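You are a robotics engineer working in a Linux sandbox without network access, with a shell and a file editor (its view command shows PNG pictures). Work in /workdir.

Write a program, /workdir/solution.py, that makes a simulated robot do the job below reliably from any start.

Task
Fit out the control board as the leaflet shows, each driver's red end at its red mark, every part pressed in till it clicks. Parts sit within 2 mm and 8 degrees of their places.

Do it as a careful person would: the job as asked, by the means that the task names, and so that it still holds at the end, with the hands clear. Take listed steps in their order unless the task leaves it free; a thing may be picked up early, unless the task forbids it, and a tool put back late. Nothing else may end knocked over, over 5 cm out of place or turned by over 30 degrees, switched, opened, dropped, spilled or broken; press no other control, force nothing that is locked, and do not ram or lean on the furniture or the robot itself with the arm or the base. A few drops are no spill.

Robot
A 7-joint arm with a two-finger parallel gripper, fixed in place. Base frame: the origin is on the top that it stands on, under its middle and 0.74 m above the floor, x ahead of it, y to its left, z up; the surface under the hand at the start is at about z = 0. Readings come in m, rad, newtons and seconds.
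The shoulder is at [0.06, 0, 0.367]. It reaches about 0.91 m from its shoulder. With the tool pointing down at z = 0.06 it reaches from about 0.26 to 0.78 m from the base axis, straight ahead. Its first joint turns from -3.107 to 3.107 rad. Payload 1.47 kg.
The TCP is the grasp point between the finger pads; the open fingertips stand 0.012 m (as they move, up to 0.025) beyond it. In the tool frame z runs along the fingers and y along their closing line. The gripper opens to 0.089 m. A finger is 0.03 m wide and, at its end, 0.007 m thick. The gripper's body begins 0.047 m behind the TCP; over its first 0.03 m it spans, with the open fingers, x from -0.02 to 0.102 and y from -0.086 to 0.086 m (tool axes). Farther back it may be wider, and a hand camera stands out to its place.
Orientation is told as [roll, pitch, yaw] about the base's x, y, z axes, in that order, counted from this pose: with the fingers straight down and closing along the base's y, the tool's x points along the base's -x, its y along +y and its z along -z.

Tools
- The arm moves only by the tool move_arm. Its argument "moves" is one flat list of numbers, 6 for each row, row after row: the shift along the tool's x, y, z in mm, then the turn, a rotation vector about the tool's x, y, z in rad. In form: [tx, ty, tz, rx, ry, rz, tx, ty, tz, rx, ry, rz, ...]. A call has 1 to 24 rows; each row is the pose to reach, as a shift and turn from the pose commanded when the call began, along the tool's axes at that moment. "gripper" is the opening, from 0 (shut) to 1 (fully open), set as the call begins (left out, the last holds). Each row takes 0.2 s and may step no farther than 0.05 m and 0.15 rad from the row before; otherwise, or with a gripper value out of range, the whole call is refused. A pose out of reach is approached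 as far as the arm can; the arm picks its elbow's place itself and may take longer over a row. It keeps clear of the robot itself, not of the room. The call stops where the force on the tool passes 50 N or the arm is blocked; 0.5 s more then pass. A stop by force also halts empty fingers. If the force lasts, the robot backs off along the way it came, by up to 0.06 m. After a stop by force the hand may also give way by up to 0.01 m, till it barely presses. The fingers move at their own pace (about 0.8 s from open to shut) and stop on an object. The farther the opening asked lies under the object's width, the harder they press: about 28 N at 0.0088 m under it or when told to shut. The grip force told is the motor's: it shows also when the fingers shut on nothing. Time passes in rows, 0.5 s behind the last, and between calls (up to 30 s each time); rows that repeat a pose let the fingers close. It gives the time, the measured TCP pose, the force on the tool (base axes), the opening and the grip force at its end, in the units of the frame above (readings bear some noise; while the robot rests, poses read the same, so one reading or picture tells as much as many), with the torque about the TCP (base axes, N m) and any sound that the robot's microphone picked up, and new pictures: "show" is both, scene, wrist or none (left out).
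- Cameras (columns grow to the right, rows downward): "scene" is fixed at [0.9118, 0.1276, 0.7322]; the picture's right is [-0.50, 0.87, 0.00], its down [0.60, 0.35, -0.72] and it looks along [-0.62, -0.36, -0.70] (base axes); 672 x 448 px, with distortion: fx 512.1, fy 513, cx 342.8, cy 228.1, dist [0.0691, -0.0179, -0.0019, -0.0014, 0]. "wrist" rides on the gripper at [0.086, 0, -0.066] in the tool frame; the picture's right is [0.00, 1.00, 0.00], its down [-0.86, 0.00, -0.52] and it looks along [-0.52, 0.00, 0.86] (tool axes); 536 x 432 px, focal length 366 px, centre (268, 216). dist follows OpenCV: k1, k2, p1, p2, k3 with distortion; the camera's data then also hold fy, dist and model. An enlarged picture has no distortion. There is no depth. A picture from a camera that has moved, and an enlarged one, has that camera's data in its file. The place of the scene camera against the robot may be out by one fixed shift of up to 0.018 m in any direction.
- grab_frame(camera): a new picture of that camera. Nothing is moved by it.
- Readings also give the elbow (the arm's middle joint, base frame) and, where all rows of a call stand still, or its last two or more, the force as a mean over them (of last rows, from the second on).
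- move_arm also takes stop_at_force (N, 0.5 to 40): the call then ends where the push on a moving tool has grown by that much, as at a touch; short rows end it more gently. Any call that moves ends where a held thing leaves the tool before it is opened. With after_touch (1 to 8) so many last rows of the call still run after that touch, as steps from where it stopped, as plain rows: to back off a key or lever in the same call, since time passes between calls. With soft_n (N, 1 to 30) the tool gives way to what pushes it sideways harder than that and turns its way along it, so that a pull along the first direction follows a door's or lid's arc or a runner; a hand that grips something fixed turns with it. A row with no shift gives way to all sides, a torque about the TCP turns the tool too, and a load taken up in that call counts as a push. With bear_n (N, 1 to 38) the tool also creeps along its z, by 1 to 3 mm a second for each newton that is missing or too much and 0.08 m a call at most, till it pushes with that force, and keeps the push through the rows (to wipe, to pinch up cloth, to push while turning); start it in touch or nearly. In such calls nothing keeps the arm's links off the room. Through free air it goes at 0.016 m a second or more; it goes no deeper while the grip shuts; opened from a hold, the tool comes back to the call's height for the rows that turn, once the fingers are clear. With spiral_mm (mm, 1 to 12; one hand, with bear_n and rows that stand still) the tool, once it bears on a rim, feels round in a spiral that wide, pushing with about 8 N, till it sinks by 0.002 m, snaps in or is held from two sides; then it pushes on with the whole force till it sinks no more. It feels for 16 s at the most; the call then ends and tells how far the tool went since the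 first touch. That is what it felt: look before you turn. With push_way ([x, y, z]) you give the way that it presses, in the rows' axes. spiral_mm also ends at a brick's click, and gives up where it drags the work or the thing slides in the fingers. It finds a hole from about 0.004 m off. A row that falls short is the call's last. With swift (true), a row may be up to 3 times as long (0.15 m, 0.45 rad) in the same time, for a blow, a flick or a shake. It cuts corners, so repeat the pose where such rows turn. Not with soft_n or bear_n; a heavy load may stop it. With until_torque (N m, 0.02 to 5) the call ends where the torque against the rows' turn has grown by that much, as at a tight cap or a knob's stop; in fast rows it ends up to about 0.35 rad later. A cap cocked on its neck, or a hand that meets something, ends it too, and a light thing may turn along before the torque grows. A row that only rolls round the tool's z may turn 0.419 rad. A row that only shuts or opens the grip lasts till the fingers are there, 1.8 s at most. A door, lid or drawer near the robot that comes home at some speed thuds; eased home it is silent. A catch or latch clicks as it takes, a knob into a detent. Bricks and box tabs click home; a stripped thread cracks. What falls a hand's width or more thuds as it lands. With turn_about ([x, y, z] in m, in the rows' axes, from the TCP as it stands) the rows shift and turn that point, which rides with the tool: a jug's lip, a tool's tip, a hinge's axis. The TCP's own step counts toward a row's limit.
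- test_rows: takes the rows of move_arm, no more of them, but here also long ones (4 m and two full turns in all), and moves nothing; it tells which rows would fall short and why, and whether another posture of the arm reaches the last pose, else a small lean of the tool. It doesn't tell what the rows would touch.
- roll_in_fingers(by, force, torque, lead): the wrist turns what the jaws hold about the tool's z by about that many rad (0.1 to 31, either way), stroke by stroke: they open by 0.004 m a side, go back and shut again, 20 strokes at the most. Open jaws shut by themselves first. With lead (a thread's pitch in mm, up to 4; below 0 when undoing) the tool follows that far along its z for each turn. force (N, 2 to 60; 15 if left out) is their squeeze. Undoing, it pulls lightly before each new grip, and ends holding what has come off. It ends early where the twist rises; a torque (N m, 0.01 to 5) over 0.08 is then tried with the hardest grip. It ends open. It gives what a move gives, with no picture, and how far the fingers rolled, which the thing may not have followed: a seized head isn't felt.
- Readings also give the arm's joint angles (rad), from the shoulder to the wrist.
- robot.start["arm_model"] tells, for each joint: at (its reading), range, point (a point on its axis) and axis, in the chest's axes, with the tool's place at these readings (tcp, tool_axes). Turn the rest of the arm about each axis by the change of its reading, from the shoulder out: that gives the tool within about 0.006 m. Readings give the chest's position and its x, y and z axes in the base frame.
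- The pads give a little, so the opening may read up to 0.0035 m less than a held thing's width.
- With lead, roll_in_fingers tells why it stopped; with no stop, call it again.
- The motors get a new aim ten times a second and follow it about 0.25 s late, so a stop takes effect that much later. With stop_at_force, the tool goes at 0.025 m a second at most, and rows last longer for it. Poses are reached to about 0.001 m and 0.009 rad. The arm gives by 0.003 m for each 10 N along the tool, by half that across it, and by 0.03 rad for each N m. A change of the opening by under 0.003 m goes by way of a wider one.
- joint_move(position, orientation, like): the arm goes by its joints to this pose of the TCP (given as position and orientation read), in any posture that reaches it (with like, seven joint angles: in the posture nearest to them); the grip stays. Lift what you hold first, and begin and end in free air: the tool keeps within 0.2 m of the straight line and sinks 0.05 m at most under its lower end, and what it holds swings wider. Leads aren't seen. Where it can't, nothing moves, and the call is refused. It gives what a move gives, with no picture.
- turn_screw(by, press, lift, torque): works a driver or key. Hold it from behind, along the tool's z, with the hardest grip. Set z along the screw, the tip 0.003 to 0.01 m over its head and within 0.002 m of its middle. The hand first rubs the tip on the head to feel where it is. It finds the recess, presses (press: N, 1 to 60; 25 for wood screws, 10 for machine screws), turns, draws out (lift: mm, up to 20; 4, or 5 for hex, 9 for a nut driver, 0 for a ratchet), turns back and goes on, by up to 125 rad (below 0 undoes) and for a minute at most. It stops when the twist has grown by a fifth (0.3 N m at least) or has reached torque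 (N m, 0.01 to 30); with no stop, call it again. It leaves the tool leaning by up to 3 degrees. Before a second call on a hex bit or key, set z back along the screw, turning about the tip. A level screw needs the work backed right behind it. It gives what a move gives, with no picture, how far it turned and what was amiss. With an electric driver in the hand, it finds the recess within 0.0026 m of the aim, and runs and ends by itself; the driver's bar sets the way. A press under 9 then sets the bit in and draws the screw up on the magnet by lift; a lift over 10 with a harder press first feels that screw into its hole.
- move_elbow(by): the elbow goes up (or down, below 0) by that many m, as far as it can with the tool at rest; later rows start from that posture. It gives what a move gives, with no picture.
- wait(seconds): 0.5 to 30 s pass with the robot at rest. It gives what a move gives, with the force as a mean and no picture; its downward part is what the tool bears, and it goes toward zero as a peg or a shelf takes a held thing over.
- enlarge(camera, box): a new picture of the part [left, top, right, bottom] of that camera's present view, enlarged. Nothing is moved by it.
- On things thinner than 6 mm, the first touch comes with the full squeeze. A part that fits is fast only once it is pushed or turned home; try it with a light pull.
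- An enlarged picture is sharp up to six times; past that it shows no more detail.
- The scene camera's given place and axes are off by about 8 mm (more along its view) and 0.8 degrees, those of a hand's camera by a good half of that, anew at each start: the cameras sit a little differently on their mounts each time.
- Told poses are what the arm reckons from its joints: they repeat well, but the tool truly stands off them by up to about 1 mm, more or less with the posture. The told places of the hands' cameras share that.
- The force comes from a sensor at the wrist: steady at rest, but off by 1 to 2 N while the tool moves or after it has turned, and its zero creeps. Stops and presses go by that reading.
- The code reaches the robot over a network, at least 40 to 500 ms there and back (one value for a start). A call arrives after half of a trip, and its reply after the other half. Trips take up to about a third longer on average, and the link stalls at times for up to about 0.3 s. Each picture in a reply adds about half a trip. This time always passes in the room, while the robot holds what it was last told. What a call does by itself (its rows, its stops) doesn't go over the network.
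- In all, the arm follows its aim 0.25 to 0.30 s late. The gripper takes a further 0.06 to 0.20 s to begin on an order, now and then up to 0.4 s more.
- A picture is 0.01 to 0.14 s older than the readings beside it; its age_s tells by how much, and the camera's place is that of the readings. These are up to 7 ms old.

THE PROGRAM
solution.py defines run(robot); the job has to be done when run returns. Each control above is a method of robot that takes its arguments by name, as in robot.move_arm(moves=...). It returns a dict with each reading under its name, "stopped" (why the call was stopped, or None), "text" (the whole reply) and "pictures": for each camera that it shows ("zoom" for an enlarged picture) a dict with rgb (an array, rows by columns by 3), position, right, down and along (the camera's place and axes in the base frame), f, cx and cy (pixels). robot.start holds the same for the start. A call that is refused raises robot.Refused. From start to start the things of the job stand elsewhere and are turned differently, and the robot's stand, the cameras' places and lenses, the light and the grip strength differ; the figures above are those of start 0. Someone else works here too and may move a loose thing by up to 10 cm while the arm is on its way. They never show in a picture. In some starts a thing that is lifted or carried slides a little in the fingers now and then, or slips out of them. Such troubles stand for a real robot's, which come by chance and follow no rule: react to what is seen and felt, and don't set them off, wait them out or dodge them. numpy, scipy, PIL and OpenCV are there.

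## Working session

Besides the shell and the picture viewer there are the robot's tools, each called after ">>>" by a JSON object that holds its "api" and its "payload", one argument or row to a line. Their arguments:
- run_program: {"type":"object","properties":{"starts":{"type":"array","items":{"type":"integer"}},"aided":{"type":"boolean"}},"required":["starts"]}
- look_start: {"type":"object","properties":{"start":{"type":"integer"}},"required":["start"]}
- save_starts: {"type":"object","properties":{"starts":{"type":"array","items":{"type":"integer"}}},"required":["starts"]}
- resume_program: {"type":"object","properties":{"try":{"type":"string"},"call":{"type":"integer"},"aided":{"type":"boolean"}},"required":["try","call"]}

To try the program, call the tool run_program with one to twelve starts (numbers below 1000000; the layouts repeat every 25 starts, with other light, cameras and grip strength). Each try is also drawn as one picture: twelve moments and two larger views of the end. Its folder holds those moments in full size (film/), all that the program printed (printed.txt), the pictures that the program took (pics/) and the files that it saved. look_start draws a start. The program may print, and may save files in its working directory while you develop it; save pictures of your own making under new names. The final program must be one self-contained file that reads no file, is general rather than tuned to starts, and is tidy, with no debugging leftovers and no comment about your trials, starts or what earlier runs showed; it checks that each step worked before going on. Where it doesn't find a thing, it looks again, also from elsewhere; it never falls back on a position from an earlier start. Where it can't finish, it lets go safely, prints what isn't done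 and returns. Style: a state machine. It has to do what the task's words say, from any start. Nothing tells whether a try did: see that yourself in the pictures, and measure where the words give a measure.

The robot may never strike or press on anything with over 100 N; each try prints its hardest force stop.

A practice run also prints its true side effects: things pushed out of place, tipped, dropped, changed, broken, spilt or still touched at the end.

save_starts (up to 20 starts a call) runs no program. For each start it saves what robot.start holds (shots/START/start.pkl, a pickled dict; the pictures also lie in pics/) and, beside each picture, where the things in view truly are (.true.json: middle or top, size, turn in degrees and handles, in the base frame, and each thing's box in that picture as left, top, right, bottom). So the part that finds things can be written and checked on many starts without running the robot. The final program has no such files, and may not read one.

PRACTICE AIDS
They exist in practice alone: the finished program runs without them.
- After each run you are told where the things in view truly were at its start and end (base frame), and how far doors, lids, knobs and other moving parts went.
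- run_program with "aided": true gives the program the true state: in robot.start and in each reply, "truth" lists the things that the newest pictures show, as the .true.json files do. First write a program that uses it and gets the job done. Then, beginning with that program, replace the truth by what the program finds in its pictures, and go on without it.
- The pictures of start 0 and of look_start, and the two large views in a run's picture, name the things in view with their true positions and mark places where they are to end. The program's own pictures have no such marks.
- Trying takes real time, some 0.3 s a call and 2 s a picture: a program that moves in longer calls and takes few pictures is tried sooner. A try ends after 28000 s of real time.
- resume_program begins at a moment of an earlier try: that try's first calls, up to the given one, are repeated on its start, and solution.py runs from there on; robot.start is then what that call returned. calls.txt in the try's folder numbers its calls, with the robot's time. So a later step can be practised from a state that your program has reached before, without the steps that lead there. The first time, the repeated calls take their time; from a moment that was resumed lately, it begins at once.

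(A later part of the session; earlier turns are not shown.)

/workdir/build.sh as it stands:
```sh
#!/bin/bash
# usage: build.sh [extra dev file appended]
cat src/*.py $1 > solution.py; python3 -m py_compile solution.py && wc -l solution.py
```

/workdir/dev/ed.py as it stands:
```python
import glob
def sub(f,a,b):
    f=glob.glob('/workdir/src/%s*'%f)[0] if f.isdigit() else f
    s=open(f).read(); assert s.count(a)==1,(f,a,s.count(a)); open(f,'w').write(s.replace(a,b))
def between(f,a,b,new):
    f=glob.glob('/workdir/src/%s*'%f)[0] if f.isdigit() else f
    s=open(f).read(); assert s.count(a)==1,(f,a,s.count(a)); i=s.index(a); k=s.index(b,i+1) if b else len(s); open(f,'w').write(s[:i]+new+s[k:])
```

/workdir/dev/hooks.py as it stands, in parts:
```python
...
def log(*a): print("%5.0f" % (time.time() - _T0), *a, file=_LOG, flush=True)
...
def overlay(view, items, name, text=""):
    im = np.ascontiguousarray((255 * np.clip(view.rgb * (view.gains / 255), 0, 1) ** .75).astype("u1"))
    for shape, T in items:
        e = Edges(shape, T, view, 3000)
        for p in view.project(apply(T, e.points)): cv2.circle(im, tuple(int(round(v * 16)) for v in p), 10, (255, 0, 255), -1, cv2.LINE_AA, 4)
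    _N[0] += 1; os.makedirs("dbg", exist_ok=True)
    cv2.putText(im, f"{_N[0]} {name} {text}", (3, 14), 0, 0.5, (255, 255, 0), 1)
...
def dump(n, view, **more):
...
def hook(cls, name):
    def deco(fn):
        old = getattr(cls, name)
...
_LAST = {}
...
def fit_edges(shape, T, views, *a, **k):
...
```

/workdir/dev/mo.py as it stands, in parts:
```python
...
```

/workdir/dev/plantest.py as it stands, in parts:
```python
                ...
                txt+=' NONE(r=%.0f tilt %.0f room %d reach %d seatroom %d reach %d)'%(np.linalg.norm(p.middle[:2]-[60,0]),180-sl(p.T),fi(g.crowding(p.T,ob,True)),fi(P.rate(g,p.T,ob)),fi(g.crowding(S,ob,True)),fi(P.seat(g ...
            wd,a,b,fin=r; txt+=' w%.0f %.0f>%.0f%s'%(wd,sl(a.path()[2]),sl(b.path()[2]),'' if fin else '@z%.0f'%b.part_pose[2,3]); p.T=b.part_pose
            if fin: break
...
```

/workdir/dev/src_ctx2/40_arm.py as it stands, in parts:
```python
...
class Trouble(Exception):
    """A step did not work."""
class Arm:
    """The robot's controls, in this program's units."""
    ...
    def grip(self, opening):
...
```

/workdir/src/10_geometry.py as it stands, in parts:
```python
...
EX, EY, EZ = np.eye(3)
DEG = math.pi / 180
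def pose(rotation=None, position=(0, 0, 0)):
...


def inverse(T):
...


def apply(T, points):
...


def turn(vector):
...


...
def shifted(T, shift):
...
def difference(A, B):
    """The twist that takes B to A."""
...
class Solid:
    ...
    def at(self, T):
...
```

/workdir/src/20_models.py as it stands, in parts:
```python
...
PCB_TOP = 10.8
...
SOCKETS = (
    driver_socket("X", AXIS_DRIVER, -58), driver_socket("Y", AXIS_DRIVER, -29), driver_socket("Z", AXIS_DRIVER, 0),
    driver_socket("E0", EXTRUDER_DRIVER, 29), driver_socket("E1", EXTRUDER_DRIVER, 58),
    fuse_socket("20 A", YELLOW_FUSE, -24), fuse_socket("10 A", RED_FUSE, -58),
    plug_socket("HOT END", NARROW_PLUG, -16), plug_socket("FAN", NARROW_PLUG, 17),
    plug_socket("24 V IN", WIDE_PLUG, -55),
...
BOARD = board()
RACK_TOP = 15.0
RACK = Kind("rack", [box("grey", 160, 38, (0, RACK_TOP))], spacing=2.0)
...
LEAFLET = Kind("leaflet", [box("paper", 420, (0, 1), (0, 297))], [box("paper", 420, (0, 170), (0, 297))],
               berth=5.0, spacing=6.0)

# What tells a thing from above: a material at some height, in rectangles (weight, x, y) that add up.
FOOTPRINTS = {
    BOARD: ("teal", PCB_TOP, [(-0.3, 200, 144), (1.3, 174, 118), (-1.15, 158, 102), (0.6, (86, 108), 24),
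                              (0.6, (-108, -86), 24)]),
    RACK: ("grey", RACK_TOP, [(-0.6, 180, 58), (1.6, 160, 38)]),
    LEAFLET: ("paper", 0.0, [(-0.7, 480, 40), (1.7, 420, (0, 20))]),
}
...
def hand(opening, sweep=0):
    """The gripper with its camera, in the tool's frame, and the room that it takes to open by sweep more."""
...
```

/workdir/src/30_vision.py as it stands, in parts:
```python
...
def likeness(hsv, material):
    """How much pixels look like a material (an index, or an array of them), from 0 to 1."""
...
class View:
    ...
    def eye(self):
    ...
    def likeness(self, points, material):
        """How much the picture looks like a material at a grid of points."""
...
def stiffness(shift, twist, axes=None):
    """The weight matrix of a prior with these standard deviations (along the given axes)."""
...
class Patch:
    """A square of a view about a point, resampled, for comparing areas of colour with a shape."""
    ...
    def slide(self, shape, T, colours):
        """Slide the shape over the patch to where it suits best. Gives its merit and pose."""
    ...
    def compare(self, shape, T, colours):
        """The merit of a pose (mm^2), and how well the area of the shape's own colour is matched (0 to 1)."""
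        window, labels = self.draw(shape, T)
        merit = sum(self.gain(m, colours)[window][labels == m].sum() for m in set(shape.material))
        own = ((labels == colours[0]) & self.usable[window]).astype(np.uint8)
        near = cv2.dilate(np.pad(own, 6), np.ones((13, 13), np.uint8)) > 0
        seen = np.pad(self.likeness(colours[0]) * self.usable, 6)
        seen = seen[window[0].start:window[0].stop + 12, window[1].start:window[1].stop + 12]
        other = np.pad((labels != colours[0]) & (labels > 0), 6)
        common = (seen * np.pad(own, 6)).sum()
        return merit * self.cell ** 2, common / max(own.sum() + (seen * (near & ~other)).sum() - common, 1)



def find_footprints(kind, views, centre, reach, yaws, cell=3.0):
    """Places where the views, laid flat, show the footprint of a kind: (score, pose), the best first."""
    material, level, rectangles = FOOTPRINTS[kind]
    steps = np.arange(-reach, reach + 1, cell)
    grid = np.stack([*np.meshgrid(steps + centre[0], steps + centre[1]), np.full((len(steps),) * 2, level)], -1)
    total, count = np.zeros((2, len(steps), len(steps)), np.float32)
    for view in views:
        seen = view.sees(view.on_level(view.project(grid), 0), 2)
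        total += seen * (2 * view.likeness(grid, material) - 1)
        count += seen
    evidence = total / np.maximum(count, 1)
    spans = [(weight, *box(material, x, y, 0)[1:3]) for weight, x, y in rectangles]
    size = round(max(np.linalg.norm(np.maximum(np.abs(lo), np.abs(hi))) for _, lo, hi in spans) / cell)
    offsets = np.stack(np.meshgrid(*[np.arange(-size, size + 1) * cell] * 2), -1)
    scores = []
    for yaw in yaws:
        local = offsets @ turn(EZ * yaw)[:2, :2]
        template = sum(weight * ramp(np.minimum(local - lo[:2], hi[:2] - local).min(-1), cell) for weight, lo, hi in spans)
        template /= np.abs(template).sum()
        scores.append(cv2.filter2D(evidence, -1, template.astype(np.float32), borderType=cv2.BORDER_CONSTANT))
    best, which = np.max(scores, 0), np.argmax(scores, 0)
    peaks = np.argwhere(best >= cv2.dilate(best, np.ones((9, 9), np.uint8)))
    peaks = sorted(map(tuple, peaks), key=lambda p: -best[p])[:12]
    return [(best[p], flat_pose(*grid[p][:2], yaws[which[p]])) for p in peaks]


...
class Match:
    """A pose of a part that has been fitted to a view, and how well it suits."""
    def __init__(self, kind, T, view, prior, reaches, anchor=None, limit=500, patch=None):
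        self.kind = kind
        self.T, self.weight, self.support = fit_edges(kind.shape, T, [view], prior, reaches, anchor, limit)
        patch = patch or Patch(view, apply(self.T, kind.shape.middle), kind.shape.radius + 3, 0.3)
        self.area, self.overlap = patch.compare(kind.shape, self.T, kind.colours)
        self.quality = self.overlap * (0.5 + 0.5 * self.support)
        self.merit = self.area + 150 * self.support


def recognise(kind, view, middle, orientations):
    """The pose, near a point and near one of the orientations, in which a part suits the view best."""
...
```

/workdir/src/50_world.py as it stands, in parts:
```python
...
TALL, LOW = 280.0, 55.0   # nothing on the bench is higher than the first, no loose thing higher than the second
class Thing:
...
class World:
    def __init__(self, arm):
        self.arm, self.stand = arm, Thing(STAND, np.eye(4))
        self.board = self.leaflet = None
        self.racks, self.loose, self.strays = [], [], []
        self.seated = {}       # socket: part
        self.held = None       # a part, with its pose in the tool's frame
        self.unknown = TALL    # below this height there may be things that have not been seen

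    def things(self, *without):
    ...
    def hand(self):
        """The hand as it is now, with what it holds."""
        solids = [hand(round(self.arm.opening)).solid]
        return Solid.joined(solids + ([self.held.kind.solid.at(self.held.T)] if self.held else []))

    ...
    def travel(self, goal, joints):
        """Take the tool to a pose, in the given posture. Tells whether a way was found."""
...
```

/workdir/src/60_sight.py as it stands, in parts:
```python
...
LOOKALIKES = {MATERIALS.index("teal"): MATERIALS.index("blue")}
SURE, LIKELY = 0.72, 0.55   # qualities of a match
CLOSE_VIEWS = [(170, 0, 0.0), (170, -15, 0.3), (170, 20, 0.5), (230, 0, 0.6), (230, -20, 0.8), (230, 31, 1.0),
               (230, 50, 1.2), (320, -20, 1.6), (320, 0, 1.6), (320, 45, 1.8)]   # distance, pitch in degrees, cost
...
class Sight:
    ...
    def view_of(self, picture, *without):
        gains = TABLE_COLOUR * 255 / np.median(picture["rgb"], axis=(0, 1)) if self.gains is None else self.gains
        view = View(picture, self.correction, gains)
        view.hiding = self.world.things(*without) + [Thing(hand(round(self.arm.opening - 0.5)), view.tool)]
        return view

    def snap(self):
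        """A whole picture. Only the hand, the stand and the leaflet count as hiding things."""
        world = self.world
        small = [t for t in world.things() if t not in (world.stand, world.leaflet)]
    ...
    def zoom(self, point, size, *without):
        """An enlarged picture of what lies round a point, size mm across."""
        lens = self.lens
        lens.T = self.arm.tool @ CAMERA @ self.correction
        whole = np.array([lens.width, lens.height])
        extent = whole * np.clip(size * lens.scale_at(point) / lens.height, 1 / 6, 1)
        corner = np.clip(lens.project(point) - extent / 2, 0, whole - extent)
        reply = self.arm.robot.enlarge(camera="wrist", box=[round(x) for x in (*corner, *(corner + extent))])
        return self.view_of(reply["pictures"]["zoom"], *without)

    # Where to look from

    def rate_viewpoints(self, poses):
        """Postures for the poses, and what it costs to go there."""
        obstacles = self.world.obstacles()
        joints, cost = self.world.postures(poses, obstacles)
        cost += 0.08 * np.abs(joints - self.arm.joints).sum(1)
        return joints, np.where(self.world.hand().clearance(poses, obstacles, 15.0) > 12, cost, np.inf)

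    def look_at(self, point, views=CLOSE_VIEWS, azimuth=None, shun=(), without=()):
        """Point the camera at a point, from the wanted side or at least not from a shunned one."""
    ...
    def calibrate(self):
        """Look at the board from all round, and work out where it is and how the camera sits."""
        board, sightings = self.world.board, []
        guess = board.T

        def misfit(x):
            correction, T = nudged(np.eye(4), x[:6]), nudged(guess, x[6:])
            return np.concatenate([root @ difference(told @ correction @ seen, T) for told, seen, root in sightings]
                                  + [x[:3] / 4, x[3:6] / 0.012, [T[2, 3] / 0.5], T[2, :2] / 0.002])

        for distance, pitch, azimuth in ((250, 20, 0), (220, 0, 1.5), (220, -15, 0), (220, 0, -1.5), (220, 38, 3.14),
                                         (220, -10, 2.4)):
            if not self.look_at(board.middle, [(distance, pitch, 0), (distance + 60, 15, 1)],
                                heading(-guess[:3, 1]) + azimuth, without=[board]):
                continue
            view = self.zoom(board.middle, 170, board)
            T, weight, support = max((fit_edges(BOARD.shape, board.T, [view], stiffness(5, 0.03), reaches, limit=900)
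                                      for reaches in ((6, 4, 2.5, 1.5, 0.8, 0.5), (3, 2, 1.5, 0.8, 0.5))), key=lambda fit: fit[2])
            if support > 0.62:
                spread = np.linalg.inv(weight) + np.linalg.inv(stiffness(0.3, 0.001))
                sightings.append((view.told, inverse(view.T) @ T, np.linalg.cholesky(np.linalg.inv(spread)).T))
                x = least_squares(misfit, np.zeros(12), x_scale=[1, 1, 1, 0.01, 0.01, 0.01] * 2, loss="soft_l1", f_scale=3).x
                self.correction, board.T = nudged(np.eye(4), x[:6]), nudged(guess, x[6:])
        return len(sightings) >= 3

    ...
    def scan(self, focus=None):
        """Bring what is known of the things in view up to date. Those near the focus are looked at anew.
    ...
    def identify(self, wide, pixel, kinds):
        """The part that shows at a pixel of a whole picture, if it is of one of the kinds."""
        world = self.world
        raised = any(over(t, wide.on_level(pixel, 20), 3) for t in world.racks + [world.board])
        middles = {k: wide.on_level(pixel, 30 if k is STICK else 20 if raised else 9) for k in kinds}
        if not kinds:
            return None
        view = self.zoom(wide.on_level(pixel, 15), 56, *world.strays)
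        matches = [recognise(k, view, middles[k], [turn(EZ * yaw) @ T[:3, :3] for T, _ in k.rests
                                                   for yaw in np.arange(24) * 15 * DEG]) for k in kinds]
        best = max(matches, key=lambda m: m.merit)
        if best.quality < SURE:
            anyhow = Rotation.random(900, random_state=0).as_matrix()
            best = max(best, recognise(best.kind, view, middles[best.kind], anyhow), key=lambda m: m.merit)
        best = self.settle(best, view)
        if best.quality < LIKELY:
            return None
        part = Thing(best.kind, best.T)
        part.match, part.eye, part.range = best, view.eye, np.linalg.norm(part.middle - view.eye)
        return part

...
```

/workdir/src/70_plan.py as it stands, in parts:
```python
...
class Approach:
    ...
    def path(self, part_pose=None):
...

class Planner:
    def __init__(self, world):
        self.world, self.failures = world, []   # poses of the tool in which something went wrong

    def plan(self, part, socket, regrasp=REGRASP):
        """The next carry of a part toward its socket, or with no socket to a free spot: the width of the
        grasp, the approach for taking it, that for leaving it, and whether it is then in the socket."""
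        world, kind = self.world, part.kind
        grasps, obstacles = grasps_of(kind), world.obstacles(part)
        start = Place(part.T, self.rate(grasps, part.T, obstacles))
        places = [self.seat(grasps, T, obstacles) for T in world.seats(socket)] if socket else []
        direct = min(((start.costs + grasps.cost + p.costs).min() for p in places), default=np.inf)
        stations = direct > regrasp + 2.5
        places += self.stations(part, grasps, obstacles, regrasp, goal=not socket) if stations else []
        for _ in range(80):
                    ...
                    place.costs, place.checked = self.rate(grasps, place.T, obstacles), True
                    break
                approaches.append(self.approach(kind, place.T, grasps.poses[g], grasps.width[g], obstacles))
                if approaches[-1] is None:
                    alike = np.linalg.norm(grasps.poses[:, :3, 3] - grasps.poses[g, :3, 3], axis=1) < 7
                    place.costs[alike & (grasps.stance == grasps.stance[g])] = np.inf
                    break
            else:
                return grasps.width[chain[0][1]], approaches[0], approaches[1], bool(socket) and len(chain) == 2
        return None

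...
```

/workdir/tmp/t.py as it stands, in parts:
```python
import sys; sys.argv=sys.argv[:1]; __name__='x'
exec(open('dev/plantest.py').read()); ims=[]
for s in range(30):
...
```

View /workdir/tmp/a.png

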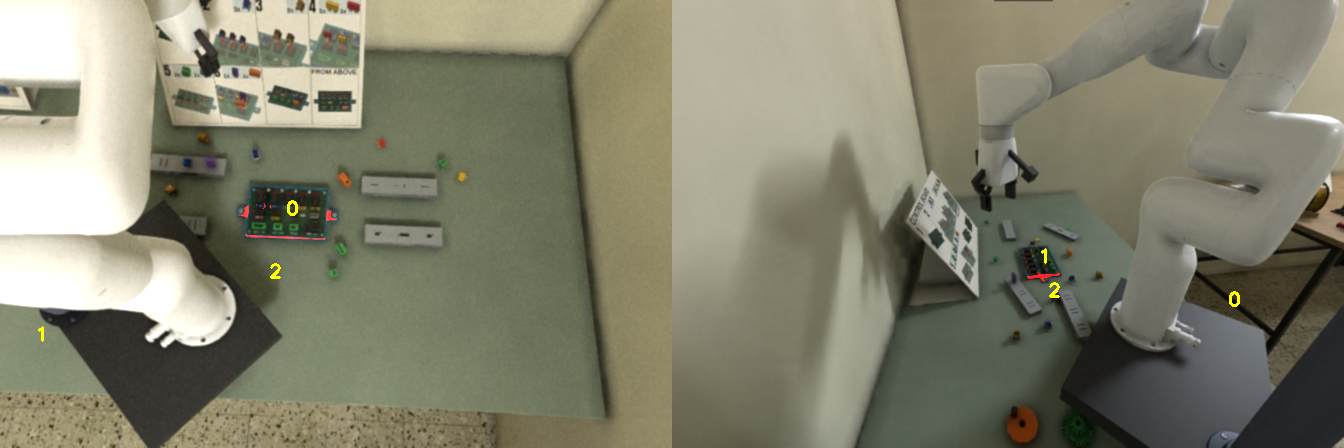

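```bash
cd /workdir && python3 - <<'E'
exec(open('/workdir/dev/ed.py').read())
sub('20','''# What tells a thing from above: a material at some height, in rectangles (weight, x, y) that add up.
FOOTPRINTS = {
    BOARD: ("teal", PCB_TOP, [(-0.3, 200, 144), (1.3, 174, 118), (-1.15, 158, 102), (0.6, (86, 108), 24),
                              (0.6, (-108, -86), 24)]),
    RACK: ("grey", RACK_TOP, [(-0.6, 180, 58), (1.6, 160, 38)]),
    LEAFLET: ("paper", 0.0, [(-0.7, 480, 40), (1.7, 420, (0, 20))]),''','''# What tells a thing from above: a material, its height, the likeness granted to what cannot be seen,
# and rectangles (weight, x, y) that add up.
FOOTPRINTS = {
    BOARD: ("teal", PCB_TOP, 0.0, [(-0.3, 200, 144), (1.3, 174, 118), (-1.15, 158, 102), (0.6, (86, 108), 24),
                                   (0.6, (-108, -86), 24)]),
    RACK: ("grey", RACK_TOP, 0.5, [(-0.6, 180, 58), (1.6, 160, 38)]),
    LEAFLET: ("paper", 0.0, 0.5, [(-0.7, 480, 40), (1.7, 420, (0, 20))]),''')
sub('30','material, level, rectangles = FOOTPRINTS[kind]','material, level, granted, rectangles = FOOTPRINTS[kind]')
sub('30','''        total += seen * (2 * view.likeness(grid, material) - 1)
        count += seen
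    evidence = total / np.maximum(count, 1)''','''        total += seen * view.likeness(grid, material)
        count += seen
    evidence = 2 * np.where(count > 0, total / np.maximum(count, 1), np.float32(granted)) - 1''')
sub('30','borderType=cv2.BORDER_CONSTANT','borderType=cv2.BORDER_REPLICATE')
sub('30',''' - common, 1)



def find''',''' - common, 1)


def find''')

# ---- sight: held part, refits
sub('60','''        view.hiding = self.world.things(*without) + [Thing(hand(round(self.arm.opening - 0.5)), view.tool)]
        return view
''','''        view.hiding = self.world.things(*without) + [Thing(hand(round(self.arm.opening - 0.5)), view.tool)]
        held = self.world.held
        if held and held not in without:
            view.hiding.append(Thing(held.kind, view.tool @ held.grip))
        return view
''')
sub('60','''    # Where to look from
''','''    def refit(self, part, T, prior, reaches=(2.0, 1.2, 0.7, 0.4, 0.3)):
        """Fit a part closely, near a pose that it should have."""
        view = self.zoom(apply(T, part.kind.shape.middle), 2 * part.kind.shape.radius + 8, part)
        return Match(part.kind, T, view, prior, reaches, limit=900)

    def measure_grip(self):
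        """Find how the held part sits between the fingers. Tells whether it is there."""
        part, tool = self.world.held, self.arm.tool
        prior = stiffness((1.0, 0.6, 1.0), (0.02, 0.08, 0.02), tool[:3, :3])
        match = self.refit(part, tool @ part.grip, prior)
        if not match.good:
            turns = [turn(tool[:3, 1] * angle * DEG) @ match.T[:3, :3] for angle in range(-90, 91, 10)]
            match = recognise(part.kind, match.view, apply(tool @ part.grip, part.kind.shape.middle), turns)
        if match.good:
            part.grip = inverse(match.view.tool) @ match.T
        return match.good

    def board_from_here(self, socket):
        """The board's pose as the camera has it from where it is now, in the tool's frame; None if it is unclear."""
        board = self.world.board
        T, centre, prior = board.T, apply(board.T, socket.seat[:3, 3]), stiffness(1.5, 0.008)
        views = [self.zoom(centre, size, board) for size in (95, 42)]
        T = fit_edges(BOARD.shape, T, views[:1], prior, (2.5, 1.5, 0.8), limit=1500)[0]
        T, _, support = fit_edges(BOARD.shape, T, views, prior, (0.6, 0.4, 0.3), board.T, 3000)
        return inverse(views[1].tool) @ T if support > 0.45 else None

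    # Where to look from
''')
sub('30','''        self.kind = kind
        self.T, self.weight''','''        self.kind, self.view = kind, view
        self.T, self.weight''')
sub('30','''        self.merit = self.area + 150 * self.support
''','''        self.merit = self.area + 150 * self.support
        self.good = self.quality > 0.5 and self.support > 0.6
''')
sub('60','''SURE, LIKELY = 0.72, 0.55   # qualities of a match
''','''SURE = 0.72   # the quality of a match that needs no second thought
''')
sub('60','''        if best.quality < LIKELY:''','''        if not best.good:''')
sub('50','''        self.held = None       # a part, with its pose in the tool's frame''','''        self.held = None       # a part; its grip is its pose in the tool's frame''')
sub('50','self.held.kind.solid.at(self.held.T)','self.held.kind.solid.at(self.held.grip)')
E
cat > src/80_job.py <<'E'

# ----------------------------------------------------------------------------
# The job, as a state machine.
# ----------------------------------------------------------------------------

TOUCH = 4.0   # N that count as a touch


class Job:
    """Each state is a method that does its step, checks it and gives the next state."""

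    def __init__(self, robot):
        self.arm = Arm(robot)
        self.world = World(self.arm)
        self.sight, self.planner = Sight(self.world), Planner(self.world)
        self.socket = self.part = self.carry = None

    def run(self):
        state = self.rise
        while state:
            state = state()

    def rise(self):
        arm = self.arm
        arm.slide(shifted(arm.aim, EZ * max(TALL + 60 - arm.aim[2, 3], 1)))
        return self.find_board

    def find_board(self):
        return self.find_leaflet if self.sight.find_board() else None

    def find_leaflet(self):
        return self.calibrate if self.sight.find_leaflet() else None

    def calibrate(self):
        return self.survey if self.sight.calibrate() else None

    def survey(self):
        self.sight.survey(380, lambda: False)
        self.world.unknown = 0
        return self.choose

    def choose(self):
        world = self.world
        self.socket = next((s for s in SOCKETS if s not in world.seated), None)
        if self.socket is None:
            return None
        parts = [p for p in world.loose if p.kind is self.socket.kind]
        if not parts:
            return None
        self.part = min(parts, key=lambda p: np.linalg.norm(p.middle - world.board.middle))
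        return self.inspect

    def inspect(self):
        part = self.part
        self.arm.grip(max(self.arm.asked, 45))
        self.sight.look_at(part.middle, without=[part])
        found = [p for p in self.sight.scan(part.middle) if p.kind is part.kind and p.range < 300]
        if not found:
            return self.choose
        self.part = min(found, key=lambda p: np.linalg.norm(p.middle - part.middle))
        return self.plan

    def plan(self):
        self.carry = self.planner.plan(self.part, self.socket)
        return self.reach if self.carry else None

    def reach(self):
        arm, part, carry = self.arm, self.part, self.carry
        if not self.world.travel(carry.taking.path()[0], carry.taking.joints):
            raise Trouble("no way to the part")
        arm.grip(carry.width + SPARE)
        match = self.sight.refit(part, part.T, stiffness((1.5, 1.5, 0.5), (0.02, 0.02, 0.06)))
        if not match.good:
            return self.inspect
        part.T = match.T
        return self.grasp

    def grasp(self):
        arm, world, part, carry = self.arm, self.world, self.part, self.carry
        far, near, tool = carry.taking.path(part.T)
        if not arm.slide(far, near, tool, step=5.0, stop_at_force=TOUCH):
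            arm.slide(shifted(arm.aim, 0.5 * EZ))
        match = self.sight.refit(part, part.T, stiffness(0.7, 0.02))
        part.grip = inverse(match.view.tool) @ match.T
        arm.grip(0)
        world.loose.remove(part)
        world.held = part
        arm.slide(near, far, step=10.0)
        if not self.sight.measure_grip():
            raise Trouble("the part is not in the hand")
        return self.bring

    def bring(self):
        carry = self.carry
        carry.leaving.grasp = inverse(self.part.grip)
        if not self.world.travel(carry.leaving.path()[0], carry.leaving.joints):
            raise Trouble("no way with the part")
        return self.align if carry.final else self.set_down

    def set_down(self):
        arm, world, part, carry = self.arm, self.world, self.part, self.carry
        self.sight.measure_grip()
        carry.leaving.grasp = inverse(part.grip)
        far, near, tool = carry.leaving.path()
        arm.slide(far, near, shifted(tool, 3 * EZ), step=5.0, stop_at_force=TOUCH)
        arm.slide(shifted(tool, -3 * EZ), step=0.5, stop_at_force=2.0)
        part.T = arm.tool @ part.grip
        arm.grip(carry.width + SPARE)
        world.held = None
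        world.loose.append(part)
        arm.slide(near, far, step=10.0)
        return self.inspect

    def offset(self):
        """The held part's pose against its seat, and the seat's pose, as one look gives them."""
        self.sight.measure_grip()
        board = self.sight.board_from_here(self.socket)
        seat = board @ inverse(self.world.board.T) @ self.carry.leaving.part_pose
        return inverse(seat) @ self.part.grip, self.arm.aim @ seat

    def align(self):
        arm, part = self.arm, self.part
        arm.slide(shifted(self.carry.leaving.path()[1], 3 * EZ), step=5.0, stop_at_force=TOUCH)
        for gap in (5.0, 1.5, 1.5, 1.5):
            offset, seat = self.offset()
            wanted = seat @ pose(position=(0, 0, part.kind.foot + gap))
            arm.slide(wanted @ inverse(part.grip), step=2.0)
        return self.press

    def press(self):
        return None


def run(robot):
    Job(robot).run()
E
python3 - <<'E'
exec(open('/workdir/dev/ed.py').read())
sub('70','''class Planner:
''','''class Carry:
    """One carry of a part: the width at which it is held, the approaches for taking and for leaving it,
    and whether it ends in the socket."""

    def __init__(self, width, taking, leaving, final):
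        self.width, self.taking, self.leaving, self.final = width, taking, leaving, final


class Planner:
''')
sub('70','''        """The next carry of a part toward its socket, or with no socket to a free spot: the width of the
        grasp, the approach for taking it, that for leaving it, and whether it is then in the socket."""''','''        """The next carry of a part toward its socket, or with no socket to a free spot; None if there is none."""''')
sub('70','return grasps.width[chain[0][1]], approaches[0], approaches[1], bool(socket) and len(chain) == 2','return Carry(grasps.width[chain[0][1]], *approaches[:2], bool(socket) and len(chain) == 2)')
sub('dev/plantest.py','wd,a,b,fin=r;','wd,a,b,fin=r.width,r.taking,r.leaving,r.final;')
E
cat > dev/hooks2.py <<'E'

def tw(d): return "[%.2f %.2f %.2f | %.1f %.1f %.1f]" % (*d[:3], *(d[3:] / DEG))
def last_line(arm): return " ".join(l for l in arm.text.splitlines() if not l.startswith(("position", "orientation", "joint", "elbow", "chest", "ft_force", "gripper_")))[:300]
@hook(Sight, "refit")
def _(old, self, part, T, *a, **k):
    m = old(self, part, T, *a, **k)
    n = overlay(m.view, [(m.kind.shape, m.T)], "refit", "q%.2f s%.2f" % (m.quality, m.support)); dump(n, m.view, kind=m.kind.name, pose=m.T, guess=T)
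    log(f"  #{n} refit", tw(difference(m.T, T)), "q %.2f s %.2f" % (m.quality, m.support), "sd", np.sqrt(np.diag(np.linalg.inv(m.weight)))[:3]); return m
@hook(Sight, "measure_grip")
def _(old, self):
    p = self.world.held; g = p.grip; r = old(self)
    log("  grip", r, p.grip[:3, 3], "change", tw(difference(p.grip, g)), "w %.1f" % self.arm.opening); return r
@hook(Sight, "board_from_here")
def _(old, self, socket):
    r = old(self, socket); v = _LAST["view"]
    n = overlay(v, [(BOARD.shape, v.tool @ r)] if r is not None else [], "socket"); dump(n, v, board=r)
    if r is not None: log(f"  #{n} board here", tw(difference(v.tool @ r @ socket.seat, self.world.board.T @ socket.seat)))
    return r
@hook(Job, "offset")
def _(old, self):
    r = old(self); log("  OFFSET", tw(difference(r[0], pose(position=(0, 0, self.part.kind.foot)))), "tool-aim", tw(difference(self.arm.tool, self.arm.aim))); return r
@hook(Planner, "plan")
def _(old, self, part, *a, **k):
    t = time.time(); r = old(self, part, *a, **k)
    sl = lambda T: math.acos(np.clip(-T[2, 2], -1, 1)) / DEG
    log("  plan", part.kind.name, r and "w%.1f slant %.0f>%.0f final %s to %s grip %s" % (r.width, sl(r.taking.path()[2]), sl(r.leaving.path()[2]), r.final, r.leaving.part_pose[:3, 3], inverse(r.taking.grasp)[:3, 3]), "%.1fs" % (time.time() - t)); return r
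@hook(Arm, "note")
def _(old, self, reply):
    old(self, reply); _LAST["calls"] = _LAST.get("calls", -1) + 1
    if self.stopped or any(w in self.text for w in ("click", "thud", "sound", "crack", "snap")): log("   ! tool", self.tool[:3, 3], "F", self.force, last_line(self))
@hook(Arm, "grip")
def _(old, self, opening):
    old(self, opening); log("   fingers %.1f -> %.1f" % (opening, self.opening), "F", self.force)
def _state(name):
    @hook(Job, name)
    def _(old, self, *a):
        log("==", name.upper(), self.socket.name if self.socket else "")
        return old(self, *a)
for _n in "choose inspect plan reach grasp bring set_down align press insert release check search rake recover push_home finish".split():
    if hasattr(Job, _n): _state(_n)
E
cat > dev/exp3.py <<'E'

def _press(self):
    arm = self.arm; self.offset(); start = arm.aim; foot = self.part.kind.foot
    pickle.dump(dict(board=self.world.board.T, E=self.sight.correction), open("state.pkl", "wb"))
    for force in (3, 6, 10, 15, 20, 25):
        ok = arm.slide(shifted(start, -EZ * (foot + 1.5 + 0.3 * force + 1)), step=0.5, stop_at_force=force)
        log("press", force, ok, "down %.2f" % (start[2, 3] - arm.tool[2, 3]), arm.force, repr(arm.text))
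        self.offset()
        if "click" in arm.text: break
    arm.slide(shifted(arm.aim, EZ * 0.3 * max(arm.force[2] - 2, 0))); log("unloaded", arm.force)
    arm.grip(self.carry.width + SPARE); self.world.held = None
    arm.slide(shifted(arm.aim, EZ * 30))
    self.part.T = self.carry.leaving.part_pose; self.world.seated[self.socket] = self.part
    m = self.sight.refit(self.part, self.part.T, stiffness((0.7, 0.7, 2), 0.03))
    b = self.sight.board_from_here(self.socket)
    log("SEATED", tw(difference(inverse(m.view.tool @ b @ self.socket.seat) @ m.T, np.eye(4))))
    return self.choose if len(self.world.seated) < 3 else None
Job.press = _press
E
./build.sh "dev/hooks.py dev/hooks2.py dev/exp3.py"
```

```text
1845 solution.py
```

>>> {"api": "run_program", "payload": {
  "starts": [1]
}}

```text
start 1: the program ran to its end; ended at 31 s after 18 calls; force stops 0; side effects: none; picture: runs/010_start1/film.png
truly, at the start (base frame, m): extruder driver middle [0.161, 0.275, 0.012], turned -88.0 degrees; axis driver middle [0.347, 0.219, 0.012], turned -26.0 degrees; extruder driver middle [0.287, 0.325, 0.012], turned -148.0 degrees; axis driver middle [0.224, 0.296, 0.02], turned -46.0 degrees; firmware stick middle [0.26, 0.258, 0.027], turned -46.0 degrees; narrow terminal plug middle [0.294, -0.093, 0.01], turned -119.0 degrees; wide terminal plug middle [0.34, -0.067, 0.01], turned 80.0 degrees; narrow terminal plug middle [0.633, -0.072, 0.01], turned -16.0 degrees; blade fuse middle [0.648, -0.122, 0.002], turned -155.0 degrees; bed relay middle [0.449, 0.042, 0.012], turned -94.0 degrees; blade fuse middle [0.572, 0.058, 0.002], turned 65.0 degrees; control board leaflet middle [0.477, 0.329, 0.133], turned -43.0 degrees; module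 rack middle [0.224, 0.296, 0.008], turned -46.0 degrees; module rack middle [0.11, 0.216, 0.008], turned -45.0 degrees
truly, at the end (base frame, m): axis driver middle [0.347, 0.219, 0.012], turned -26.0 degrees; firmware stick middle [0.26, 0.258, 0.027], turned -46.0 degrees; narrow terminal plug middle [0.294, -0.093, 0.01], turned -119.0 degrees; wide terminal plug middle [0.34, -0.067, 0.01], turned 80.0 degrees; narrow terminal plug middle [0.633, -0.072, 0.01], turned -16.0 degrees; blade fuse middle [0.648, -0.122, 0.002], turned -155.0 degrees; bed relay middle [0.449, 0.042, 0.012], turned -94.0 degrees; blade fuse middle [0.572, 0.058, 0.002], turned 65.0 degrees; module rack middle [0.224, 0.296, 0.008], turned -46.0 degrees; module rack middle [0.11, 0.216, 0.008], turned -45.0 degrees; control board leaflet middle [0.477, 0.329, 0.133], turned -43.0 degrees; module rack middle [0.527, -0.046, 0.008], turned -45.0 degrees; module rack middle [0.456, -0.131, 0.008], turned -45.0 degrees
```

```bash
cd /workdir && cat runs/010_start1/log.txt; python3 dev/mo.py 010 2 1-4
```

```text
    1    footprints board [0.22, 0.12, 0.12, 0.12, 0.11, 0.08]
    3    footprints board [0.55, 0.2, 0.18, 0.17, 0.16, 0.15]
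    4    boardfit [310.5   77.98   2.17] yaw 135.21 tilt [4.61 3.59] s 0.50
    4    boardfit [310.53  78.     2.69] yaw -44.79 tilt [-2.09  8.97] s 0.87
    4 board (310.5 78.1 0.0) yaw -44.8 tilt 0.0 gains [1.09 1.11 1.17]
    7    footprints leaflet [0.84, 0.6, 0.58, 0.46, 0.44, 0.41]
    7    leaffit [417.69 255.09  -0.04] s 0.63 0.9708705728517454
    7 leaflet ('(417.7 255.1 -0.0) yaw -42.7 tilt 26.8', array([483.15, 326.  ,  -0.07]))
    9    boardfit [307.68  76.75  -0.78] yaw -44.77 tilt [  0.8  -28.05] s 0.46
    9    boardfit [307.76  76.73  -0.67] yaw -44.77 tilt [  0.89 -27.  ] s 0.46
   11    boardfit [311.81  78.07   1.24] yaw -44.74 tilt [0.01 0.94] s 0.86
   12    boardfit [311.8   78.09   1.26] yaw -44.74 tilt [-0.38  1.39] s 0.86
   14    boardfit [308.1   79.54  -0.67] yaw -44.50 tilt [1.89 8.24] s 0.45
   14    boardfit [310.87  76.92  -1.52] yaw -44.79 tilt [-6.91 25.08] s 0.44
   16    boardfit [314.41  73.88  -0.29] yaw -43.78 tilt [ 41.78 -19.51] s 0.32
   16    boardfit [313.47  75.89   2.55] yaw -44.53 tilt [ -3.95 -13.81] s 0.31
   18    boardfit [309.56  78.24   1.89] yaw -44.54 tilt [ 5.6  21.24] s 0.49
   18    boardfit [310.15  78.62   1.26] yaw -44.65 tilt [15.92  6.81] s 0.43
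   23    boardfit [306.71  76.67   0.83] yaw -44.73 tilt [1.81 4.63] s 0.84
   23    boardfit [306.71  76.68   0.82] yaw -44.72 tilt [1.51 5.29] s 0.84
   23 calib False (310.6 71.1 0.0) yaw -45.0 tilt 0.1 [-5.13  3.07  3.06  0.64 -3.    3.47]
```

View /workdir/tmp/a.png

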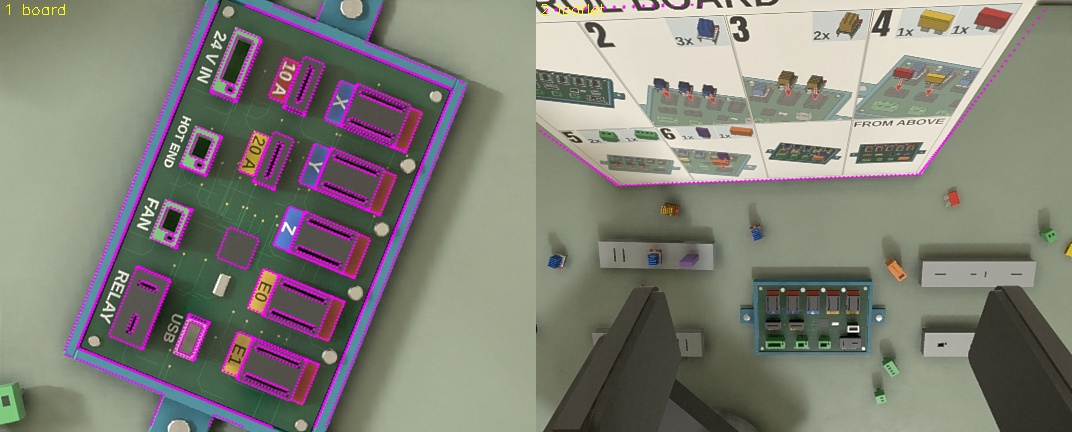

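```bash
cd /workdir && python3 - <<'E'
exec(open('/workdir/dev/ed.py').read())
sub('60','''            T, weight, support = max((fit_edges(BOARD.shape, board.T, [view], stiffness(5, 0.03), reaches, limit=900)
                                      for reaches in ((6, 4, 2.5, 1.5, 0.8, 0.5), (3, 2, 1.5, 0.8, 0.5))), key=lambda fit: fit[2])
''','''            T = Patch(view, board.middle, 160, 1.0).slide(BOARD.shape, board.T, BOARD.colours)[1]
            T, weight, support = fit_edges(BOARD.shape, T, [view], stiffness(5, 0.02), (3, 2, 1.5, 1, 0.7, 0.5), limit=900)
''')
E
./build.sh "dev/hooks.py dev/hooks2.py dev/exp3.py"
```

```text
1845 solution.py
```

>>> {"api": "run_program", "payload": {
  "starts": [1]
}}

```text
start 1: the program crashed; ended at 139 s after 73 calls; force stops 0; side effects: none; picture: runs/011_start1/film.png
truly, at the start (base frame, m): extruder driver middle [0.161, 0.275, 0.012], turned -88.0 degrees; axis driver middle [0.347, 0.219, 0.012], turned -26.0 degrees; extruder driver middle [0.287, 0.325, 0.012], turned -148.0 degrees; axis driver middle [0.224, 0.296, 0.02], turned -46.0 degrees; firmware stick middle [0.26, 0.258, 0.027], turned -46.0 degrees; narrow terminal plug middle [0.294, -0.093, 0.01], turned -119.0 degrees; wide terminal plug middle [0.34, -0.067, 0.01], turned 80.0 degrees; narrow terminal plug middle [0.633, -0.072, 0.01], turned -16.0 degrees; blade fuse middle [0.648, -0.122, 0.002], turned -155.0 degrees; bed relay middle [0.449, 0.042, 0.012], turned -94.0 degrees; blade fuse middle [0.572, 0.058, 0.002], turned 65.0 degrees; control board leaflet middle [0.477, 0.329, 0.133], turned -43.0 degrees; module rack middle [0.224, 0.296, 0.008], turned -46.0 degrees; module rack middle [0.11, 0.216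, 0.008], turned -45.0 degrees
truly, at the end (base frame, m): extruder driver middle [0.161, 0.275, 0.012], turned -88.0 degrees; axis driver middle [0.413, 0.167, 0.012], turned -26.0 degrees; extruder driver middle [0.287, 0.325, 0.012], turned -148.0 degrees; axis driver middle [0.224, 0.296, 0.02], turned -46.0 degrees; firmware stick middle [0.26, 0.258, 0.027], turned -46.0 degrees; narrow terminal plug middle [0.294, -0.093, 0.01], turned -119.0 degrees; wide terminal plug middle [0.34, -0.067, 0.01], turned 80.0 degrees; narrow terminal plug middle [0.633, -0.072, 0.01], turned -16.0 degrees; blade fuse middle [0.648, -0.122, 0.002], turned -155.0 degrees; bed relay middle [0.449, 0.042, 0.012], turned -94.0 degrees; blade fuse middle [0.572, 0.058, 0.002], turned 65.0 degrees; control board leaflet middle [0.477, 0.329, 0.133], turned -43.0 degrees; module rack middle [0.224, 0.296, 0.008], turned -46.0 degrees; module rack middle [0.11, 0.216, 0.008], turned -45.0 degrees; module rack middle [0.527, -0.046, 0.008], turned -45.0 degrees; module rack middle [0.456, -0.131, 0.008], turned -45.0 degrees
Traceback (most recent call last):
  File "solution.py", line 1712, in run
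    Job(robot).run()
    ~~~~~~~~~~~~~~^^
  File "solution.py", line 1598, in run
    state = state()
  File "solution.py", line 1734, in <lambda>
    setattr(cls, name, lambda self, *a, **k: fn(old, self, *a, **k))
                                             ~~^^^^^^^^^^^^^^^^^^^^
  File "solution.py", line 1825, in _
    return old(self, *a)
  File "solution.py", line 1667, in grasp
    raise Trouble("the part is not in the hand")
<run_path>.Trouble: the part is not in the hand
```

```bash
cd /workdir && grep -v footprints runs/011_start1/log.txt | cut -c1-420
```

```text
    4    boardfit [310.56  77.95   2.2 ] yaw 135.22 tilt [3.64 2.95] s 0.51
    4    boardfit [310.56  77.98   2.72] yaw -44.78 tilt [-1.82  7.53] s 0.86
    5 board (310.5 78.0 0.0) yaw -44.8 tilt 0.0 gains [1.09 1.11 1.16]
    8    leaffit [417.57 255.1   -0.07] s 0.64 0.9779463988340718
    8 leaflet ('(417.6 255.1 -0.1) yaw -42.7 tilt 26.8', array([483.02, 326.02,  -0.06]))
   10    boardfit [317.97  68.25   2.2 ] yaw -44.74 tilt [ 3.1  -1.25] s 0.86
   12    boardfit [311.53  77.5   -0.8 ] yaw -44.76 tilt [-1.94 -0.14] s 0.87
   15    boardfit [310.22  70.42  -0.44] yaw -45.21 tilt [-5.94  1.38] s 0.73
   17    boardfit [310.35  70.7   -0.09] yaw -45.23 tilt [ 3.25 -0.78] s 0.87
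   19    boardfit [310.7   70.6    0.13] yaw -45.23 tilt [ 5.64 -5.33] s 0.86
   24    boardfit [310.76  70.34  -0.5 ] yaw -45.07 tilt [2.76 4.96] s 0.84
   24 calib True (310.5 70.5 -0.2) yaw -45.1 tilt 0.1 [-5.76  2.51  3.32 -1.46 -3.16  5.11]
   28   #3 id relay mid [448.   41.8  11.5] yaw -94 tilt 0 q 0.89 s 0.85 (free 0.91 0.89 low 0.7) rest d 419 1.7s
   30   #4 id wide plug mid [339.3 -66.9   9.7] yaw 80 tilt 0 q 0.93 s 0.94 (free 0.93 0.95 low -0.1) rest d 392 1.9s
   32   #5 id narrow plug mid [293.4 -93.3   9.8] yaw -119 tilt 0 q 0.91 s 0.94 (free 0.91 0.94 low 0.3) rest d 392 1.7s
   34   #6 id red fuse mid [571.3  57.5   2.3] yaw -116 tilt 87 q 0.86 s 0.80 (free 0.86 0.80 low 0.4) rest d 491 2.5s
   36   #7 id axis driver mid [347.2 218.1  11.6] yaw -26 tilt 0 q 0.93 s 0.91 (free 0.93 0.92 low -0.3) rest d 427 1.9s
   36 #8 scan: loose 5 racks 2 strays 0
   40   #9 id narrow plug mid [632.7 -72.5   9.7] yaw -16 tilt 0 q 0.90 s 0.88 (free 0.90 0.89 low -0.6) rest d 394 1.3s
   42   #10 id yellow fuse mid [ 647.1 -122.1    2.3] yaw 25 tilt 87 q 0.91 s 0.90 (free 0.89 0.87 low 0.6) rest d 401 1.5s
   42 #11 scan: loose 7 racks 2 strays 1
   48   #12 id STRAY relay mid [ 72.2 498.9  11.2] yaw -61 tilt 45 q 0.44 s 0.15 (free 0.44 0.15 low -0.2) FREE d 471 3.7s
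   54   #13 id STRAY axis driver mid [-12.9 357.8   9.8] yaw -148 tilt 11 q 0.42 s 0.10 (free 0.42 0.10 low -3.8) FREE d 472 5.3s
   57   #14 id extruder driver mid [161.8 274.6  11.6] yaw -88 tilt 0 q 0.93 s 0.90 (free 0.93 0.90 low 0.6) rest d 383 3.4s
   60   #15 id extruder driver mid [286.9 324.5  11.7] yaw -148 tilt 0 q 0.87 s 0.81 (free 0.88 0.80 low 0.7) rest d 369 2.5s
   62   #16 id axis driver mid [116.5 389.6  11.6] yaw 113 tilt 0 q 0.81 s 0.91 (free 0.82 0.93 low -1.2) rest d 413 2.1s
   63   #17 id stick mid [258.3 256.6  20.2] yaw 133 tilt 4 q 0.91 s 0.90 (free 0.91 0.90 low -2.0) FREE d 365 1.2s
   64   #18 id axis driver mid [224.  295.2  20.5] yaw -46 tilt 0 q 0.80 s 0.86 (free 0.80 0.86 low 8.4) rest d 361 1.4s
   65 #19 scan: loose 12 racks 4 strays 7
   66    swing True [-0.03 -0.   -0.    2.35 -0.06  0.62 -2.92] got [ 0.22  0.01 -0.25  2.34 -0.05  0.63 -2.92] F [-0.3 -0.3  0.4]
   67 #20 scan: loose 12 racks 4 strays 7
   70 #21 scan: loose 12 racks 4 strays 14
   77   #22 id STRAY axis driver mid [-17.3 369.    6.4] yaw 178 tilt 85 q 0.43 s 0.10 (free 0.43 0.10 low -6.3) FREE d 336 3.8s
   81   #23 id red fuse mid [294.6 145.5  20.9] yaw -35 tilt 62 q 0.57 s 0.69 (free 0.57 0.69 low 10.2) FREE d 584 4.2s
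   81 #24 scan: loose 13 racks 4 strays 15
   88   #25 id red fuse mid [320.9 120.6  22. ] yaw 132 tilt 33 q 0.70 s 0.75 (free 0.70 0.75 low 12.4) FREE d 290 3.1s
   92   #26 id red fuse mid [303.4 141.   20.4] yaw -45 tilt 1 q 0.71 s 0.70 (free 0.71 0.70 low 11.1) FREE d 297 3.8s
   96   #27 id red fuse mid [383.2  61.3  21.6] yaw 136 tilt 5 q 0.70 s 0.72 (free 0.70 0.72 low 11.6) FREE d 287 3.8s
   96 #28 scan: loose 16 racks 4 strays 10
  103   #29 id STRAY red fuse mid [362.   81.2  21.8] yaw 126 tilt 124 q 0.59 s 0.58 (free 0.59 0.58 low 8.4) FREE d 438 3.2s
  107   #30 id red fuse mid [335.4 104.8  20. ] yaw 141 tilt 36 q 0.69 s 0.67 (free 0.69 0.67 low 9.6) FREE d 424 4.1s
  107 #31 scan: loose 17 racks 4 strays 11
  113   #32 id STRAY red fuse mid [353.7  88.5  20.4] yaw -49 tilt 40 q 0.71 s 0.57 (free 0.71 0.57 low 8.6) FREE d 493 2.8s
  113 #33 scan: loose 17 racks 4 strays 11
  117 #34 scan: loose 17 racks 4 strays 11
  121 #35 scan: loose 17 racks 4 strays 11
  121 == CHOOSE 
  121 == INSPECT X
  121    fingers 88.9 -> 88.8 F [-0.9  0.   0.4]
  126   #36 id axis driver mid [347.  219.2  11.5] yaw -26 tilt 0 q 0.85 s 0.81 (free 0.86 0.83 low -0.9) rest d 171 1.4s
  126 #37 scan: loose 13 racks 4 strays 10
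  126 == PLAN X
  128   plan axis driver w11.0 slant 0>0 final True to [288.47 130.47  18.8 ] grip [-1.62  0.   30.92] 1.5s
  128 == REACH X
  132    fingers 18.0 -> 18.0 F [-0.8  0.   0.5]
  133   #38 refit [-0.33 -0.63 -0.40 | 0.4 -0.3 -0.1] q 0.93 s 0.89 sd [0.06 0.13 0.25]
  133 == GRASP X
  135   #39 refit [0.50 -0.22 0.01 | 0.1 0.2 0.1] q 0.00 s 0.04 sd [0.27 0.48 0.55]
  136    fingers 0.0 -> 0.0 F [ 0.2 -0.1  0. ]
  137   #40 refit [-0.60 0.29 -0.01 | -0.1 -0.3 -0.3] q 0.00 s 0.24 sd [0.44 0.82 0.94]
  138   grip False [-1.52 -0.77 31.07] change [0.00 0.00 0.00 | 0.0 0.0 0.0] w 0.0
```

```bash
cd /workdir && python3 dev/mo.py 011 3 25 26 28 17 21 38
```

```text
(no output)
```

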